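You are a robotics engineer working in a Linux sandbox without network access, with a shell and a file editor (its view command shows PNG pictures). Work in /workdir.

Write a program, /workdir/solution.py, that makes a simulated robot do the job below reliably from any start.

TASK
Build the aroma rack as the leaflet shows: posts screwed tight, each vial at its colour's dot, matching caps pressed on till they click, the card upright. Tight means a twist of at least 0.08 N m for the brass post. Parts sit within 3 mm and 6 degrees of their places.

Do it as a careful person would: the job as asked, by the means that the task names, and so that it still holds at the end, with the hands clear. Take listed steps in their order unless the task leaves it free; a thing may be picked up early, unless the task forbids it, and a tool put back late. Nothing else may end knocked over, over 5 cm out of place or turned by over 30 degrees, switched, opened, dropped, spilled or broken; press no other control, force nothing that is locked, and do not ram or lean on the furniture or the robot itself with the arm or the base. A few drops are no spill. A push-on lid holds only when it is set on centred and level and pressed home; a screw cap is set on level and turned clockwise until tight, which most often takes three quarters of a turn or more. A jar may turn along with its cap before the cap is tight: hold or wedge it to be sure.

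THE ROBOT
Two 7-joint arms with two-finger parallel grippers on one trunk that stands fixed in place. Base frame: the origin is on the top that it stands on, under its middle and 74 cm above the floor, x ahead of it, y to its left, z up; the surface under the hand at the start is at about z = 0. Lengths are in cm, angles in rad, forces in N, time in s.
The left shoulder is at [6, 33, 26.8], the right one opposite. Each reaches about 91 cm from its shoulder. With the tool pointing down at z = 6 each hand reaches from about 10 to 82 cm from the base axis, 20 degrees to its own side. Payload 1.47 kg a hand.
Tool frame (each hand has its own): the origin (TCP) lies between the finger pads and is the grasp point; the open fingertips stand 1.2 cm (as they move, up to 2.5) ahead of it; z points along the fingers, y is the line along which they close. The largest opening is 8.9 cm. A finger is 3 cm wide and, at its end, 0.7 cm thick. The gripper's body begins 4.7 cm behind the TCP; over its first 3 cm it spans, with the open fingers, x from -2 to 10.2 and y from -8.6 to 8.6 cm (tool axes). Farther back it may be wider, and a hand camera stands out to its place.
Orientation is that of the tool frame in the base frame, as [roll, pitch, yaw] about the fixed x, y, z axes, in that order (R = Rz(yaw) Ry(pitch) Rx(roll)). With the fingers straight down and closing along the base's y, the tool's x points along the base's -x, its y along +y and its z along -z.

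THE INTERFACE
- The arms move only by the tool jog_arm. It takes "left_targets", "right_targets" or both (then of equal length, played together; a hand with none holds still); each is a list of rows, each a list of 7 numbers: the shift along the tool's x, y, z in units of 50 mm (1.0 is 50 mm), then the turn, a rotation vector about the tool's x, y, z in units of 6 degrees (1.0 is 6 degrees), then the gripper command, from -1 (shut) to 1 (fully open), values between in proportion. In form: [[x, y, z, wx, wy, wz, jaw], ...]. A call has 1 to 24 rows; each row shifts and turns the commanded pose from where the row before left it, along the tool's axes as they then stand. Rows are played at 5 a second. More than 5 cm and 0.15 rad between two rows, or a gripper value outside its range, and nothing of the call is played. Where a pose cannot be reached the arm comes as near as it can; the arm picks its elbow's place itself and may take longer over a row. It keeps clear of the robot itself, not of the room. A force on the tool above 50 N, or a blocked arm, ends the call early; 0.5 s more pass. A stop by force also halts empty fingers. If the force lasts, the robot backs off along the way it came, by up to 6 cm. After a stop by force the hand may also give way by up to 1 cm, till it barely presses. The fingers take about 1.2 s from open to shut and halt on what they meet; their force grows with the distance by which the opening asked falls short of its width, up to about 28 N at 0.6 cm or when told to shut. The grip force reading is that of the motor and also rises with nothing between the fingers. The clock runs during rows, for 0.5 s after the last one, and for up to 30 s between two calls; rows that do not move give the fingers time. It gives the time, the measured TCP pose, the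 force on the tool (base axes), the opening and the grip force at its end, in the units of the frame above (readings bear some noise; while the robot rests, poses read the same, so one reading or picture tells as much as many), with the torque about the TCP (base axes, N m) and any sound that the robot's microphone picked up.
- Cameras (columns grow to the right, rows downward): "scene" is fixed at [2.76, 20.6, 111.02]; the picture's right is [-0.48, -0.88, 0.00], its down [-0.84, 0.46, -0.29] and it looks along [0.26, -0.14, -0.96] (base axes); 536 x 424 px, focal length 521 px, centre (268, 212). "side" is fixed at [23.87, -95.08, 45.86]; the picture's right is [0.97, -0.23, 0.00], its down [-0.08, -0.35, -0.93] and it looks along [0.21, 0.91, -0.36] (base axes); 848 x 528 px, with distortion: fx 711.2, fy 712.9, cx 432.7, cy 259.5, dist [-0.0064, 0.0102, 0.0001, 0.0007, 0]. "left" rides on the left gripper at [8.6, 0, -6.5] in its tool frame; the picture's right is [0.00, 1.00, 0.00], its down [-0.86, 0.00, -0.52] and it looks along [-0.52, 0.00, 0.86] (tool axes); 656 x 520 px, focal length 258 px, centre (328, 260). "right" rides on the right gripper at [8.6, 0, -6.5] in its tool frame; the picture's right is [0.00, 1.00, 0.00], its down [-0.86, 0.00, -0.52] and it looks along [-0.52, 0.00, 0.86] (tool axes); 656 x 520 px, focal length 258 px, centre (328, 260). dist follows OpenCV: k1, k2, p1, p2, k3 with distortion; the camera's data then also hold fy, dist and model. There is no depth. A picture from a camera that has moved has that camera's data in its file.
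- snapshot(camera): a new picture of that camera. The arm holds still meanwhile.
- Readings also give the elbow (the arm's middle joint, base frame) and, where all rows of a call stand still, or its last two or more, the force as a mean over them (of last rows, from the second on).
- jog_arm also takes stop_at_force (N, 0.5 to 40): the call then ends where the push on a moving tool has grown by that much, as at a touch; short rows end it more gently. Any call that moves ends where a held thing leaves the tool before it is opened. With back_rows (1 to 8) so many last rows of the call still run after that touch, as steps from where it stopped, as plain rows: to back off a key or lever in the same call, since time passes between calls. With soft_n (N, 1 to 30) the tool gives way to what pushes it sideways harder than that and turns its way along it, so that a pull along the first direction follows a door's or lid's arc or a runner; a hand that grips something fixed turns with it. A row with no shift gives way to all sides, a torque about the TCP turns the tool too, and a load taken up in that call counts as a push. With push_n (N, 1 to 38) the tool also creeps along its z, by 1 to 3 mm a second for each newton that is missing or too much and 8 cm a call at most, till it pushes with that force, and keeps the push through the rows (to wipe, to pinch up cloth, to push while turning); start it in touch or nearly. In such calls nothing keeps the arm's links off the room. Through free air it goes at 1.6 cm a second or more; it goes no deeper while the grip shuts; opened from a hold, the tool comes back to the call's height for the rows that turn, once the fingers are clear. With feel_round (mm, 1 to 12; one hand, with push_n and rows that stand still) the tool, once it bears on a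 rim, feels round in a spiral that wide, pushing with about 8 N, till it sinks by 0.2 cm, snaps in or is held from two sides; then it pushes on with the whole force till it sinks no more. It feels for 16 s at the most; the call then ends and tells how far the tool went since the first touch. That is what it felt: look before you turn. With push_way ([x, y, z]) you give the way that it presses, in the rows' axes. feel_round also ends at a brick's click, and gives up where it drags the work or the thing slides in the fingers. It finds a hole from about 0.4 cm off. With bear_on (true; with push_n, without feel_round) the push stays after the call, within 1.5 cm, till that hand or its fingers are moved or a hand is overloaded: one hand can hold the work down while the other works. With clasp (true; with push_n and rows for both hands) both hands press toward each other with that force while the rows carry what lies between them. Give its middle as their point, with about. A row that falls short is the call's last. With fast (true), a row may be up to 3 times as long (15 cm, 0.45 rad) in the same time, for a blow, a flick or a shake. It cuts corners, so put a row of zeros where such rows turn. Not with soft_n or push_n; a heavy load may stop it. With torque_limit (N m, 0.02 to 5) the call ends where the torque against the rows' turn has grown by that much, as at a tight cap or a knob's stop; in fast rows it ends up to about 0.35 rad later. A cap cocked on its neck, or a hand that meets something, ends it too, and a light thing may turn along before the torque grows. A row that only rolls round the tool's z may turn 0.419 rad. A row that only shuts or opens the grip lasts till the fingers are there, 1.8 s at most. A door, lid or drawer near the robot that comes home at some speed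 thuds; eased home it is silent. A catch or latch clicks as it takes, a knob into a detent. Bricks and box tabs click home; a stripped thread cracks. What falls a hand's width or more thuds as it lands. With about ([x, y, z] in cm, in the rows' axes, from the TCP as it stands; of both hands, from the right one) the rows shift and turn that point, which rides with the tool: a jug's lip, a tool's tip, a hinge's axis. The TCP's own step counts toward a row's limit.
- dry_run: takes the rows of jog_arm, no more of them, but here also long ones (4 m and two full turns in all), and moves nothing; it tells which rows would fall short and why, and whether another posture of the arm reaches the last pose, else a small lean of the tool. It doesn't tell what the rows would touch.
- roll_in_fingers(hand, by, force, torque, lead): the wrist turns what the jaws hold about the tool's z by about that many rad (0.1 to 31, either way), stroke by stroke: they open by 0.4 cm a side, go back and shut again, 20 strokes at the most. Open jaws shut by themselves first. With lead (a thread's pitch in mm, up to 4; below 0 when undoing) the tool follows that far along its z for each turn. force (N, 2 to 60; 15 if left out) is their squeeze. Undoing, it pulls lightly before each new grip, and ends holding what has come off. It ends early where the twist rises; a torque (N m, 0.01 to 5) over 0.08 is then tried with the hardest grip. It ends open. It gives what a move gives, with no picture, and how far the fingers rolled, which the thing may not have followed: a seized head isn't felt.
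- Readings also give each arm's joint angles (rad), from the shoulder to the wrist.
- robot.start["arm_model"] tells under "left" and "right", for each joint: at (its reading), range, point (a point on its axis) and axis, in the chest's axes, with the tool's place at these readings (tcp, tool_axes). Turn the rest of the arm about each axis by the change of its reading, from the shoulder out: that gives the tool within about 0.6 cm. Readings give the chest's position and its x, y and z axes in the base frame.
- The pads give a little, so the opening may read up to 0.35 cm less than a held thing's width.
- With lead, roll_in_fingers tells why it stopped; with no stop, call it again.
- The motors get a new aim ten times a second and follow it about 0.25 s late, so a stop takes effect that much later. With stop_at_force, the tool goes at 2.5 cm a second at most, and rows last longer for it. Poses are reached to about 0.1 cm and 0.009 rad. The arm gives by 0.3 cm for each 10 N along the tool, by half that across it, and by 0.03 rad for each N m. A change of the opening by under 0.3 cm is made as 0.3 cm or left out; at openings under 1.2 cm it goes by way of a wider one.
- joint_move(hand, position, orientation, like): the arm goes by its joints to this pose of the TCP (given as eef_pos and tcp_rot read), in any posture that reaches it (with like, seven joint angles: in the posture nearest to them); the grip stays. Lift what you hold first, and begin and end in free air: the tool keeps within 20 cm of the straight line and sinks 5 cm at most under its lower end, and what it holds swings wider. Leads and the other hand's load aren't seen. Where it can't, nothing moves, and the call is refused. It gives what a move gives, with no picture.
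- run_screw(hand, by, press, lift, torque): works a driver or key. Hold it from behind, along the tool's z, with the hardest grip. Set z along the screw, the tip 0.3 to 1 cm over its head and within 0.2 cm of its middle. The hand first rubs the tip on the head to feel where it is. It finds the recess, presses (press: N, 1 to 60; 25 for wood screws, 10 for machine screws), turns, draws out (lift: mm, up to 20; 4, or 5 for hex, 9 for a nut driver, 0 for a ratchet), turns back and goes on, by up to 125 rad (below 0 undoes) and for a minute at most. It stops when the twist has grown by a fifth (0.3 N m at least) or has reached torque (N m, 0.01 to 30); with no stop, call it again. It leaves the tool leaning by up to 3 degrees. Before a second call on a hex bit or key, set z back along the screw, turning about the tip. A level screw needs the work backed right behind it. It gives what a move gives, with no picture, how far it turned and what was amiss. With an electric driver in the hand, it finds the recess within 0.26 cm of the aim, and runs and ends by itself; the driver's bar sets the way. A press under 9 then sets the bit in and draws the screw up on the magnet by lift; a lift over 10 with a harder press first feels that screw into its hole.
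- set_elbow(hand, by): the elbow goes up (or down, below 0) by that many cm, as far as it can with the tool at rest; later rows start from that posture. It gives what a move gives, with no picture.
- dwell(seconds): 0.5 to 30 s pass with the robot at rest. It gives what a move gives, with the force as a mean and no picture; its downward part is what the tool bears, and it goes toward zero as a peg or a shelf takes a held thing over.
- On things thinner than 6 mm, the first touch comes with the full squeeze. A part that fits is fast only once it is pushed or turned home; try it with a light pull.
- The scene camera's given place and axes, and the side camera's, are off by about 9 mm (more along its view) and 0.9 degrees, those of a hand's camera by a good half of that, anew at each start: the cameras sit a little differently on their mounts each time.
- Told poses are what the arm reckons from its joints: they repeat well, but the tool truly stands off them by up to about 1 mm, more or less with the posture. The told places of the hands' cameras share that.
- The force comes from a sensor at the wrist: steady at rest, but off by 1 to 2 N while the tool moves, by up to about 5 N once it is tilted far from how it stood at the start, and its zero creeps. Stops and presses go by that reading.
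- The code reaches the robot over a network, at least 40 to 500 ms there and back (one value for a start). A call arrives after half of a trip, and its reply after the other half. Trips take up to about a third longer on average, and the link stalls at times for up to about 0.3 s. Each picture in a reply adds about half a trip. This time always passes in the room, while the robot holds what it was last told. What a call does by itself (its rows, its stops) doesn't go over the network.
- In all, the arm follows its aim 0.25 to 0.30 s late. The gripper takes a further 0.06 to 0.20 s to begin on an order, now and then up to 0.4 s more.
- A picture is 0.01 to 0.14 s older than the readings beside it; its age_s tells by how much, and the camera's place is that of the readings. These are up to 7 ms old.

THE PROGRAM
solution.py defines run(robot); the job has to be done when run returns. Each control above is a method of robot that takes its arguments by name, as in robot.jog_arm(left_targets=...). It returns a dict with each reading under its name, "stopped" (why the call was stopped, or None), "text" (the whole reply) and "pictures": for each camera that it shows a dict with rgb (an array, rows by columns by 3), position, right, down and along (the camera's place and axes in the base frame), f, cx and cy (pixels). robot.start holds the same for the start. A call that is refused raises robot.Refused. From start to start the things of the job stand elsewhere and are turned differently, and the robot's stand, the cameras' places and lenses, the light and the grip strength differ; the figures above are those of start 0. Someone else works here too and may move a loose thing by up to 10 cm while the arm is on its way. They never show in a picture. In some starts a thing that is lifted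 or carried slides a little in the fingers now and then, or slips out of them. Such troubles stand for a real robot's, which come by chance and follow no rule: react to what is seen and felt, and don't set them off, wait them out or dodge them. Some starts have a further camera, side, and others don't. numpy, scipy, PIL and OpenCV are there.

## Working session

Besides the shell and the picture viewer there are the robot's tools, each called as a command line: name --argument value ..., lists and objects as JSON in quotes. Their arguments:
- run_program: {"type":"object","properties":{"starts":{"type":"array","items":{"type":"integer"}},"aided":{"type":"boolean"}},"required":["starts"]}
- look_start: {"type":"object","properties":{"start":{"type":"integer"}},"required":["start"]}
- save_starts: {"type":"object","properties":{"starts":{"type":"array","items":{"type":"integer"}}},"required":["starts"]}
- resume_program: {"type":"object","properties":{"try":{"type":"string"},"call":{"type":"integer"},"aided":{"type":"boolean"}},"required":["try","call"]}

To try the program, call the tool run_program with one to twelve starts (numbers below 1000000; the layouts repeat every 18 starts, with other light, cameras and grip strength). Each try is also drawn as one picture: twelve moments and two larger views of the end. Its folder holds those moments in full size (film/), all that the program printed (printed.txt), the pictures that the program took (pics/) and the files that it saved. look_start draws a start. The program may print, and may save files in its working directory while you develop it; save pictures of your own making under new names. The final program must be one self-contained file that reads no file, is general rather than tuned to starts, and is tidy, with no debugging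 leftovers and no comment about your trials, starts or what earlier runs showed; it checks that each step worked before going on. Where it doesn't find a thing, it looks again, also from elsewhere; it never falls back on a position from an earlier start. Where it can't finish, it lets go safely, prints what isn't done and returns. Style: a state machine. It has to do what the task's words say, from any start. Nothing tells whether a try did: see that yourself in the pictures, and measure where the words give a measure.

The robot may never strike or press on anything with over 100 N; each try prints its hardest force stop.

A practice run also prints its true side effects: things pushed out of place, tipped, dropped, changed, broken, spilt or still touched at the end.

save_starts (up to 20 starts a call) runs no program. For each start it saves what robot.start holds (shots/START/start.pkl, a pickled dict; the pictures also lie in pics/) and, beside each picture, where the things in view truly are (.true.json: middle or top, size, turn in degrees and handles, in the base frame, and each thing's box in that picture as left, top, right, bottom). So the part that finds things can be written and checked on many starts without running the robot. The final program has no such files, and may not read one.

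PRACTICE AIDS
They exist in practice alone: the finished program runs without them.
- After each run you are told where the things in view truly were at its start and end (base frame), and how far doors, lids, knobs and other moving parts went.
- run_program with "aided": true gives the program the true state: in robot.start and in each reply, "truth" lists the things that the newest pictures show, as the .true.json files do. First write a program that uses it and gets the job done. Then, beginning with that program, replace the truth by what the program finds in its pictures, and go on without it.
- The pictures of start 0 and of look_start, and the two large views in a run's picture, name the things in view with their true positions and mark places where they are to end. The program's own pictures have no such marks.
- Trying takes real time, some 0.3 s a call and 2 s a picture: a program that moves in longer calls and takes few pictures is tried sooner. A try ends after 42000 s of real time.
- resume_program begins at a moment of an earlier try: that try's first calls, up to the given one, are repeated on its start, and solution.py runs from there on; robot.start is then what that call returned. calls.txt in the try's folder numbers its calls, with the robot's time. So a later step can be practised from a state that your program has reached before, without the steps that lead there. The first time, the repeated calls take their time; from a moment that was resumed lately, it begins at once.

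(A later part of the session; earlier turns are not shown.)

run_program --starts '[540,541,542,543,544,545,564,548,549,550]'

```text
start 540: the program ran to its end; ended at 1070 s after 533 calls; force stops 0; side effects: none; picture: runs/072_start540/film.png
truly, at the start (base frame, cm): aroma rack base middle [22.7, 6.3, 2.6], turned 86.0 degrees; holed rail middle [43.6, 14.7, 1.4], turned 56.0 degrees; cherry vial middle [32.0, 32.9, 5.8], turned -91.0 degrees; lemon vial middle [29.2, 39.9, 5.8], turned -91.0 degrees; mint vial middle [39.0, 32.7, 5.8], turned -91.0 degrees; violet vial middle [22.2, 40.1, 5.8], turned -91.0 degrees; pepper vial middle [36.2, 39.8, 5.8], turned -91.0 degrees; key card middle [43.0, -20.3, 5.4], turned -91.0 degrees; brass post middle [19.1, 32.6, 1.7], turned 119.0 degrees; brass post middle [23.6, -17.0, 3.7], turned -91.0 degrees; red vial cap middle [26.2, -29.2, 1.8], turned 84.0 degrees; yellow vial cap middle [31.0, -19.2, 1.8], turned 133.0 degrees; green vial cap middle [35.4, -26.7, 1.8], turned -6.0 degrees; purple vial cap middle [40.0, -14.9, 1.8], turned 88.0 degrees; black vial cap middle [23.0, -22.4, 1.8], turned 154.0 degrees; beige work board middle [34.1, 7.8, 1.6], turned -91.0 degrees
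truly, at the end (base frame, cm): aroma rack base middle [23.0, 8.2, 2.6], turned 89.0 degrees; holed rail middle [22.6, 4.1, 7.8], turned 89.0 degrees; cherry vial middle [22.4, -4.6, 7.0], turned 162.0 degrees; lemon vial middle [22.5, -0.3, 7.0], turned -48.0 degrees; mint vial middle [22.6, 4.2, 7.0], turned 42.0 degrees; violet vial middle [22.7, 8.6, 7.0], turned -107.0 degrees; pepper vial middle [22.8, 13.0, 7.0], turned 58.0 degrees; key card middle [22.9, 22.5, 7.6], turned 89.0 degrees; brass post middle [22.3, -8.4, 5.9], turned 134.0 degrees; brass post middle [22.8, 16.8, 5.9], turned -161.0 degrees; red vial cap middle [22.4, -4.6, 11.6], turned 142.0 degrees; yellow vial cap middle [22.5, -0.3, 11.6], turned -92.0 degrees; green vial cap middle [22.6, 4.2, 11.6], turned 98.0 degrees; purple vial cap middle [22.7, 8.6, 11.6], turned 56.0 degrees; black vial cap middle [22.8, 13.0, 11.6], turned 108.0 degrees
The aroma rack is built.

start 541: the program ran to its end; ended at 1441 s after 644 calls; force stops 0; side effects: none; picture: runs/072_start541/film.png
truly, at the start (base frame, cm): aroma rack base middle [15.1, 0.4, 2.6], turned 98.0 degrees; holed rail middle [44.7, 11.6, 1.4], turned -44.0 degrees; cherry vial middle [27.1, 26.3, 5.8], turned -91.0 degrees; lemon vial middle [24.2, 33.4, 5.8], turned -91.0 degrees; mint vial middle [34.1, 26.3, 5.8], turned -91.0 degrees; violet vial middle [17.2, 33.4, 5.8], turned -91.0 degrees; pepper vial middle [31.2, 33.3, 5.8], turned -91.0 degrees; key card middle [38.5, -26.8, 5.4], turned -91.0 degrees; brass post middle [9.7, 24.0, 0.8], turned 116.0 degrees; brass post middle [9.0, -21.3, 0.8], turned -86.0 degrees; red vial cap middle [22.9, -32.0, 1.8], turned 49.0 degrees; yellow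 vial cap middle [26.6, -23.7, 1.8], turned -91.0 degrees; green vial cap middle [30.5, -30.7, 1.8], turned -91.0 degrees; purple vial cap middle [33.1, -23.7, 1.8], turned -91.0 degrees; black vial cap middle [17.5, -35.0, 1.8], turned 111.0 degrees; beige work board middle [29.3, 1.3, 1.6], turned -91.0 degrees
truly, at the end (base frame, cm): aroma rack base middle [28.2, 1.2, 2.6], turned 99.0 degrees; holed rail middle [28.6, -2.8, 7.8], turned 100.0 degrees; cherry vial middle [30.1, -11.4, 7.0], turned -22.0 degrees; lemon vial middle [29.3, -7.1, 7.0], turned -81.0 degrees; mint vial middle [28.6, -2.8, 7.0], turned -140.0 degrees; violet vial middle [27.8, 1.5, 7.0], turned -169.0 degrees; pepper vial middle [27.2, 5.8, 7.0], turned -157.0 degrees; key card middle [25.5, 15.2, 7.6], turned 99.0 degrees; brass post middle [26.5, 9.6, 5.9], turned -44.0 degrees; red vial cap middle [30.1, -11.4, 11.6], turned 179.0 degrees; yellow vial cap middle [29.3, -7.1, 11.6], turned -31.0 degrees; green vial cap middle [28.6, -2.8, 11.6], turned -110.0 degrees; purple vial cap middle [27.8, 1.5, 11.6], turned 8.0 degrees; black vial cap middle [27.2, 5.8, 11.6], turned 90.0 degrees
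The aroma rack is built.

start 542: the program ran to its end; ended at 1650 s after 805 calls; force stops 0; side effects: none; picture: runs/072_start542/film.png
truly, at the start (base frame, cm): aroma rack base middle [20.4, 2.2, 2.6], turned -90.0 degrees; holed rail middle [42.2, -9.0, 1.4], turned 178.0 degrees; cherry vial middle [28.2, 27.2, 5.8], turned -90.0 degrees; lemon vial middle [25.2, 34.2, 5.8], turned -90.0 degrees; mint vial middle [35.2, 27.2, 5.8], turned -90.0 degrees; violet vial middle [18.2, 34.2, 5.8], turned -90.0 degrees; pepper vial middle [32.2, 34.2, 5.8], turned -90.0 degrees; key card middle [40.2, -25.8, 5.4], turned -90.0 degrees; brass post middle [12.4, 23.0, 0.8], turned -87.0 degrees; brass post middle [16.3, -24.1, 1.7], turned -144.0 degrees; red vial cap middle [25.2, -29.8, 1.8], turned -90.0 degrees; yellow vial cap middle [27.6, -24.3, 1.8], turned 103.0 degrees; green vial cap middle [37.0, -27.5, 1.8], turned -33.0 degrees; purple vial cap middle [34.7, -22.8, 1.8], turned -90.0 degrees; black vial cap middle [23.3, -34.0, 1.8], turned 88.0 degrees; beige work board middle [30.7, 2.2, 1.6], turned -90.0 degrees
truly, at the end (base frame, cm): aroma rack base middle [20.5, 2.1, 2.6], turned -90.0 degrees; holed rail middle [20.9, 6.0, 7.8], turned -90.0 degrees; cherry vial middle [20.9, 14.9, 7.0], turned -45.0 degrees; lemon vial middle [20.8, 10.4, 7.0], turned -100.0 degrees; mint vial middle [20.9, 6.1, 7.0], turned -75.0 degrees; violet vial middle [20.8, 1.7, 7.0], turned -31.0 degrees; pepper vial middle [20.8, -2.8, 7.0], turned -136.0 degrees; key card middle [20.7, -12.3, 7.6], turned -90.0 degrees; brass post middle [20.7, -6.5, 5.9], turned -82.0 degrees; brass post middle [20.9, 18.7, 5.9], turned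 41.0 degrees; red vial cap middle [20.9, 14.9, 11.6], turned -108.0 degrees; yellow vial cap middle [20.8, 10.4, 11.6], turned 89.0 degrees; green vial cap middle [20.9, 6.1, 11.6], turned 86.0 degrees; purple vial cap middle [20.8, 1.7, 11.6], turned 30.0 degrees; black vial cap middle [20.8, -2.8, 11.6], turned 118.0 degrees
The aroma rack is built.

start 543: the program ran to its end; ended at 1165 s after 558 calls; force stops 0; side effects: none; picture: runs/072_start543/film.png
truly, at the start (base frame, cm): aroma rack base middle [20.4, 2.2, 2.6], turned -90.0 degrees; holed rail middle [33.0, -1.2, 1.4], turned 85.0 degrees; cherry vial middle [28.2, 27.2, 5.8], turned -90.0 degrees; lemon vial middle [25.2, 34.2, 5.8], turned -90.0 degrees; mint vial middle [35.2, 27.2, 5.8], turned -90.0 degrees; violet vial middle [18.2, 34.2, 5.8], turned -90.0 degrees; pepper vial middle [32.2, 34.2, 5.8], turned -90.0 degrees; key card middle [40.2, -25.8, 5.4], turned -90.0 degrees; brass post middle [12.8, 24.7, 1.1], turned -145.0 degrees; brass post middle [21.3, -19.5, 1.7], turned 150.0 degrees; red vial cap middle [25.2, -29.8, 1.8], turned -90.0 degrees; yellow vial cap middle [26.1, -21.6, 1.8], turned -93.0 degrees; green vial cap middle [30.4, -33.8, 1.8], turned 11.0 degrees; purple vial cap middle [32.6, -26.1, 1.8], turned -67.0 degrees; black vial cap middle [18.2, -29.8, 1.8], turned -90.0 degrees; beige work board middle [30.7, 2.2, 1.6], turned -90.0 degrees
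truly, at the end (base frame, cm): aroma rack base middle [22.7, 4.0, 2.6], turned -90.0 degrees; holed rail middle [23.0, 8.1, 7.8], turned -90.0 degrees; cherry vial middle [22.9, 16.8, 7.0], turned 75.0 degrees; lemon vial middle [23.0, 12.4, 7.0], turned 75.0 degrees; mint vial middle [23.0, 8.0, 7.0], turned 134.0 degrees; violet vial middle [23.0, 3.6, 7.0], turned -29.0 degrees; pepper vial middle [23.0, -0.8, 7.0], turned 59.0 degrees; key card middle [22.9, -10.3, 7.6], turned -90.0 degrees; brass post middle [23.0, -4.6, 5.9], turned -129.0 degrees; red vial cap middle [22.9, 16.8, 11.6], turned -134.0 degrees; yellow vial cap middle [23.0, 12.4, 11.6], turned -152.0 degrees; green vial cap middle [23.0, 8.0, 11.6], turned 55.0 degrees; purple vial cap middle [23.0, 3.6, 11.6], turned 142.0 degrees; black vial cap middle [23.0, -0.8, 11.6], turned -60.0 degrees
The aroma rack is built.

start 544: the program ran to its end; ended at 1149 s after 541 calls; force stops 0; side effects: none; picture: runs/072_start544/film.png
truly, at the start (base frame, cm): aroma rack base middle [18.9, -3.2, 2.6], turned -89.0 degrees; holed rail middle [35.4, 5.8, 1.4], turned -107.0 degrees; cherry vial middle [31.8, 22.6, 5.8], turned -89.0 degrees; lemon vial middle [28.7, 29.6, 5.8], turned -89.0 degrees; mint vial middle [38.8, 22.8, 5.8], turned -89.0 degrees; violet vial middle [21.7, 29.4, 5.8], turned -89.0 degrees; pepper vial middle [35.7, 29.7, 5.8], turned -89.0 degrees; key card middle [44.8, -30.1, 5.4], turned -89.0 degrees; brass post middle [19.8, 19.3, 1.7], turned -130.0 degrees; brass post middle [23.2, -29.2, 1.7], turned -53.0 degrees; red vial cap middle [28.9, -37.9, 1.8], turned 83.0 degrees; yellow vial cap middle [31.9, -20.6, 1.8], turned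 -105.0 degrees; green vial cap middle [41.4, -33.5, 1.8], turned -13.0 degrees; purple vial cap middle [39.3, -27.2, 1.8], turned -89.0 degrees; black vial cap middle [22.9, -34.5, 1.8], turned -89.0 degrees; beige work board middle [34.8, -2.3, 1.6], turned -89.0 degrees
truly, at the end (base frame, cm): aroma rack base middle [23.7, -2.6, 2.6], turned -89.0 degrees; holed rail middle [24.0, 1.4, 7.8], turned -89.0 degrees; cherry vial middle [23.9, 10.2, 7.0], turned -43.0 degrees; lemon vial middle [24.0, 5.8, 7.0], turned 123.0 degrees; mint vial middle [24.0, 1.4, 7.0], turned -43.0 degrees; violet vial middle [24.1, -3.0, 7.0], turned -13.0 degrees; pepper vial middle [24.1, -7.4, 7.0], turned 93.0 degrees; key card middle [24.4, -16.9, 7.6], turned -89.0 degrees; brass post middle [24.2, -11.2, 5.9], turned 155.0 degrees; brass post middle [23.7, 14.0, 5.9], turned 21.0 degrees; red vial cap middle [23.9, 10.2, 11.6], turned 144.0 degrees; yellow vial cap middle [24.0, 5.8, 11.6], turned -134.0 degrees; green vial cap middle [24.0, 1.4, 11.6], turned 93.0 degrees; purple vial cap middle [24.1, -3.0, 11.6], turned -117.0 degrees; black vial cap middle [24.1, -7.4, 11.6], turned -58.0 degrees
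The aroma rack is built.

start 545: the program ran to its end; ended at 1138 s after 575 calls; force stops 0; side effects: none; picture: runs/072_start545/film.png
truly, at the start (base frame, cm): aroma rack base middle [20.4, -7.8, 2.6], turned -90.0 degrees; holed rail middle [41.1, 2.6, 1.4], turned 139.0 degrees; cherry vial middle [28.2, 17.2, 5.8], turned -90.0 degrees; lemon vial middle [25.2, 24.2, 5.8], turned -90.0 degrees; mint vial middle [35.2, 17.2, 5.8], turned -90.0 degrees; violet vial middle [18.2, 24.2, 5.8], turned -90.0 degrees; pepper vial middle [32.2, 24.2, 5.8], turned -90.0 degrees; key card middle [40.2, -35.8, 5.4], turned -90.0 degrees; brass post middle [10.9, 14.3, 0.8], turned 102.0 degrees; brass post middle [21.2, -35.9, 1.7], turned -32.0 degrees; red vial cap middle [25.3, -44.1, 1.8], turned -147.0 degrees; yellow vial cap middle [27.4, -34.1, 1.8], turned 100.0 degrees; green vial cap middle [36.4, -39.8, 1.8], turned -91.0 degrees; purple vial cap middle [36.5, -34.6, 1.8], turned 64.0 degrees; black vial cap middle [18.2, -39.8, 1.8], turned -90.0 degrees; beige work board middle [30.7, -7.8, 1.6], turned -90.0 degrees
truly, at the end (base frame, cm): aroma rack base middle [20.5, -7.5, 2.6], turned -90.0 degrees; holed rail middle [20.8, -3.5, 7.8], turned 90.0 degrees; cherry vial middle [20.8, 5.3, 7.0], turned 104.0 degrees; lemon vial middle [20.9, 0.8, 7.0], turned 132.0 degrees; mint vial middle [20.7, -3.5, 7.0], turned 75.0 degrees; violet vial middle [20.8, -7.9, 7.0], turned 29.0 degrees; pepper vial middle [20.8, -12.3, 7.0], turned -90.0 degrees; key card middle [20.6, -21.8, 7.6], turned -90.0 degrees; brass post middle [20.7, -16.1, 5.9], turned 177.0 degrees; brass post middle [20.8, 9.1, 5.9], turned -147.0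 degrees; red vial cap middle [20.8, 5.3, 11.6], turned -28.0 degrees; yellow vial cap middle [20.9, 0.8, 11.6], turned 25.0 degrees; green vial cap middle [20.7, -3.5, 11.6], turned 27.0 degrees; purple vial cap middle [20.8, -7.9, 11.6], turned -177.0 degrees; black vial cap middle [20.8, -12.3, 11.6], turned 14.0 degrees
The aroma rack is built.

start 564: the program ran to its end; ended at 1078 s after 527 calls; force stops 0; side effects: none; picture: runs/072_start564/film.png
truly, at the start (base frame, cm): aroma rack base middle [12.0, -1.0, 2.4], turned -92.0 degrees; holed rail middle [45.8, -5.1, 1.3], turned -160.0 degrees; cherry vial middle [26.8, 18.1, 5.8], turned -89.0 degrees; lemon vial middle [23.6, 25.1, 5.8], turned -89.0 degrees; mint vial middle [33.8, 18.2, 5.8], turned -89.0 degrees; violet vial middle [16.6, 25.0, 5.8], turned -89.0 degrees; pepper vial middle [30.6, 25.2, 5.8], turned -89.0 degrees; key card middle [39.7, -34.7, 5.4], turned -89.0 degrees; brass post middle [19.3, 18.0, 3.7], turned -89.0 degrees; brass post middle [22.6, -33.9, 1.7], turned 136.0 degrees; red vial cap middle [25.2, -43.6, 1.8], turned -53.0 degrees; yellow vial cap middle [26.1, -25.9, 1.8], turned 0.0 degrees; green vial cap middle [33.6, -41.7, 1.8], turned 127.0 degrees; purple vial cap middle [34.1, -31.8, 1.8], turned -89.0 degrees; black vial cap middle [-5.0, -32.4, 0.9], turned -50.0 degrees; aroma rack leaflet middle [57.7, -46.8, 13.3], turned -90.0 degrees
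truly, at the end (base frame, cm): aroma rack base middle [25.5, -4.9, 2.6], turned -109.0 degrees; holed rail middle [27.1, -1.1, 7.8], turned 71.0 degrees; cherry vial middle [30.0, 7.1, 7.0], turned -138.0 degrees; lemon vial middle [28.5, 2.9, 7.0], turned 60.0 degrees; mint vial middle [27.0, -1.1, 7.0], turned -122.0 degrees; violet vial middle [25.7, -5.3, 7.0], turned -22.0 degrees; pepper vial middle [24.2, -9.5, 7.0], turned -47.0 degrees; key card middle [21.2, -18.6, 7.6], turned -109.0 degrees; brass post middle [23.0, -13.1, 5.9], turned 28.0 degrees; brass post middle [31.1, 10.7, 5.9], turned -97.0 degrees; red vial cap middle [30.0, 7.1, 11.6], turned 2.0 degrees; yellow vial cap middle [28.5, 2.9, 11.6], turned -34.0 degrees; green vial cap middle [27.0, -1.1, 11.6], turned 153.0 degrees; purple vial cap middle [25.7, -5.3, 11.6], turned -48.0 degrees; black vial cap middle [24.2, -9.5, 11.6], turned -117.0 degrees
The aroma rack is built.

start 548: the program ran to its end; ended at 1385 s after 646 calls; force stops 0; side effects: none; picture: runs/072_start548/film.png
truly, at the start (base frame, cm): aroma rack base middle [15.5, 3.7, 2.6], turned 104.0 degrees; holed rail middle [32.9, -4.9, 1.4], turned -77.0 degrees; cherry vial middle [28.2, 27.2, 5.8], turned -90.0 degrees; lemon vial middle [25.2, 34.2, 5.8], turned -90.0 degrees; mint vial middle [35.2, 27.2, 5.8], turned -90.0 degrees; violet vial middle [18.2, 34.2, 5.8], turned -90.0 degrees; pepper vial middle [32.2, 34.2, 5.8], turned -90.0 degrees; key card middle [40.2, -25.8, 5.4], turned -90.0 degrees; brass post middle [18.0, 28.5, 1.7], turned 113.0 degrees; brass post middle [9.6, -23.5, 0.8], turned 3.0 degrees; red vial cap middle [23.1, -33.2, 1.8], turned 175.0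 degrees; yellow vial cap middle [26.9, -26.3, 1.8], turned 48.0 degrees; green vial cap middle [32.2, -29.8, 1.8], turned -90.0 degrees; purple vial cap middle [34.7, -22.8, 1.8], turned -90.0 degrees; black vial cap middle [17.2, -28.6, 1.8], turned 1.0 degrees; beige work board middle [30.7, 2.2, 1.6], turned -90.0 degrees
truly, at the end (base frame, cm): aroma rack base middle [19.7, 2.4, 2.6], turned 91.0 degrees; holed rail middle [19.5, -1.6, 7.8], turned -89.0 degrees; cherry vial middle [19.6, -10.4, 7.0], turned -149.0 degrees; lemon vial middle [19.5, -6.0, 7.0], turned 76.0 degrees; mint vial middle [19.4, -1.6, 7.0], turned 121.0 degrees; violet vial middle [19.4, 2.8, 7.0], turned -165.0 degrees; pepper vial middle [19.4, 7.2, 7.0], turned -49.0 degrees; key card middle [19.2, 16.7, 7.6], turned 91.0 degrees; brass post middle [19.6, -14.2, 5.9], turned -59.0 degrees; brass post middle [19.3, 11.0, 5.9], turned -47.0 degrees; red vial cap middle [19.6, -10.4, 11.6], turned -110.0 degrees; yellow vial cap middle [19.5, -6.0, 11.6], turned -176.0 degrees; green vial cap middle [19.4, -1.6, 11.6], turned -44.0 degrees; purple vial cap middle [19.4, 2.8, 11.6], turned -179.0 degrees; black vial cap middle [19.4, 7.2, 11.6], turned -104.0 degrees
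The aroma rack is built.

start 549: the program ran to its end; ended at 1202 s after 611 calls; force stops 0; side effects: none; picture: runs/072_start549/film.png
truly, at the start (base frame, cm): aroma rack base middle [20.4, 2.2, 2.6], turned -90.0 degrees; holed rail middle [46.7, 12.6, 1.4], turned 40.0 degrees; cherry vial middle [28.2, 27.2, 5.8], turned -90.0 degrees; lemon vial middle [25.2, 34.2, 5.8], turned -90.0 degrees; mint vial middle [35.2, 27.2, 5.8], turned -90.0 degrees; violet vial middle [18.2, 34.2, 5.8], turned -90.0 degrees; pepper vial middle [32.2, 34.2, 5.8], turned -90.0 degrees; key card middle [40.2, -25.8, 5.4], turned -90.0 degrees; brass post middle [12.2, 22.8, 0.8], turned 115.0 degrees; brass post middle [12.0, -19.6, 1.0], turned 138.0 degrees; red vial cap middle [25.2, -29.8, 1.8], turned -90.0 degrees; yellow vial cap middle [28.0, -25.4, 1.8], turned 24.0 degrees; green vial cap middle [32.3, -32.4, 1.8], turned -148.0 degrees; purple vial cap middle [34.7, -22.8, 1.8], turned -90.0 degrees; black vial cap middle [18.2, -29.8, 1.8], turned -90.0 degrees; aroma rack leaflet middle [57.7, -36.8, 13.3], turned -90.0 degrees
truly, at the end (base frame, cm): aroma rack base middle [25.5, 2.0, 2.6], turned -90.0 degrees; holed rail middle [25.8, 6.0, 7.8], turned 90.0 degrees; cherry vial middle [25.8, 14.7, 7.0], turned 120.0 degrees; lemon vial middle [25.8, 10.3, 7.0], turned -118.0 degrees; mint vial middle [25.8, 5.9, 7.0], turned -90.0 degrees; violet vial middle [25.7, 1.6, 7.0], turned -30.0 degrees; pepper vial middle [25.7, -2.8, 7.0], turned 78.0 degrees; key card middle [25.8, -12.4, 7.6], turned -90.0 degrees; brass post middle [25.8, -6.6, 5.9], turned 71.0 degrees; brass post middle [25.8, 18.6, 5.9], turned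 -93.0 degrees; red vial cap middle [25.8, 14.7, 11.6], turned -165.0 degrees; yellow vial cap middle [25.8, 10.3, 11.6], turned 53.0 degrees; green vial cap middle [25.8, 5.9, 11.6], turned -163.0 degrees; purple vial cap middle [25.7, 1.6, 11.6], turned 0.0 degrees; black vial cap middle [25.7, -2.8, 11.6], turned -165.0 degrees
The aroma rack is built.

start 550: the program ran to its end; ended at 1498 s after 603 calls; force stops 0; side effects: none; picture: runs/072_start550/film.png
truly, at the start (base frame, cm): aroma rack base middle [20.4, 2.2, 2.6], turned -90.0 degrees; holed rail middle [43.8, 3.5, 1.4], turned -128.0 degrees; cherry vial middle [28.2, 27.2, 5.8], turned -90.0 degrees; lemon vial middle [25.2, 34.2, 5.8], turned -90.0 degrees; mint vial middle [35.2, 27.2, 5.8], turned -90.0 degrees; violet vial middle [18.2, 34.2, 5.8], turned -90.0 degrees; pepper vial middle [32.2, 34.2, 5.8], turned -90.0 degrees; key card middle [40.2, -25.8, 5.4], turned -90.0 degrees; brass post middle [19.9, 23.8, 1.7], turned 144.0 degrees; brass post middle [18.0, -25.4, 1.7], turned -98.0 degrees; red vial cap middle [22.9, -31.4, 1.8], turned 132.0 degrees; yellow vial cap middle [28.0, -20.2, 1.8], turned -29.0 degrees; green vial cap middle [34.8, -31.8, 1.8], turned 132.0 degrees; purple vial cap middle [30.5, -25.2, 1.8], turned 90.0 degrees; black vial cap middle [18.2, -29.8, 1.8], turned -90.0 degrees; beige work board middle [30.7, 2.2, 1.6], turned -90.0 degrees
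truly, at the end (base frame, cm): aroma rack base middle [26.7, 2.2, 2.6], turned -109.0 degrees; holed rail middle [28.4, 5.9, 7.8], turned 71.0 degrees; cherry vial middle [31.3, 14.1, 7.0], turned 101.0 degrees; lemon vial middle [29.8, 10.0, 7.0], turned 41.0 degrees; mint vial middle [28.4, 5.9, 7.0], turned -79.0 degrees; violet vial middle [26.9, 1.7, 7.0], turned -34.0 degrees; pepper vial middle [25.5, -2.5, 7.0], turned -154.0 degrees; key card middle [22.2, -11.4, 7.6], turned -109.0 degrees; brass post middle [32.6, 17.7, 5.9], turned -159.0 degrees; brass post middle [24.2, -6.0, 5.9], turned 44.0 degrees; red vial cap middle [31.3, 14.1, 11.6], turned 52.0 degrees; yellow vial cap middle [29.8, 10.0, 11.6], turned -94.0 degrees; green vial cap middle [28.4, 5.9, 11.6], turned -128.0 degrees; purple vial cap middle [26.9, 1.7, 11.6], turned -154.0 degrees; black vial cap middle [25.5, -2.5, 11.6], turned -139.0 degrees
The aroma rack is built.
```

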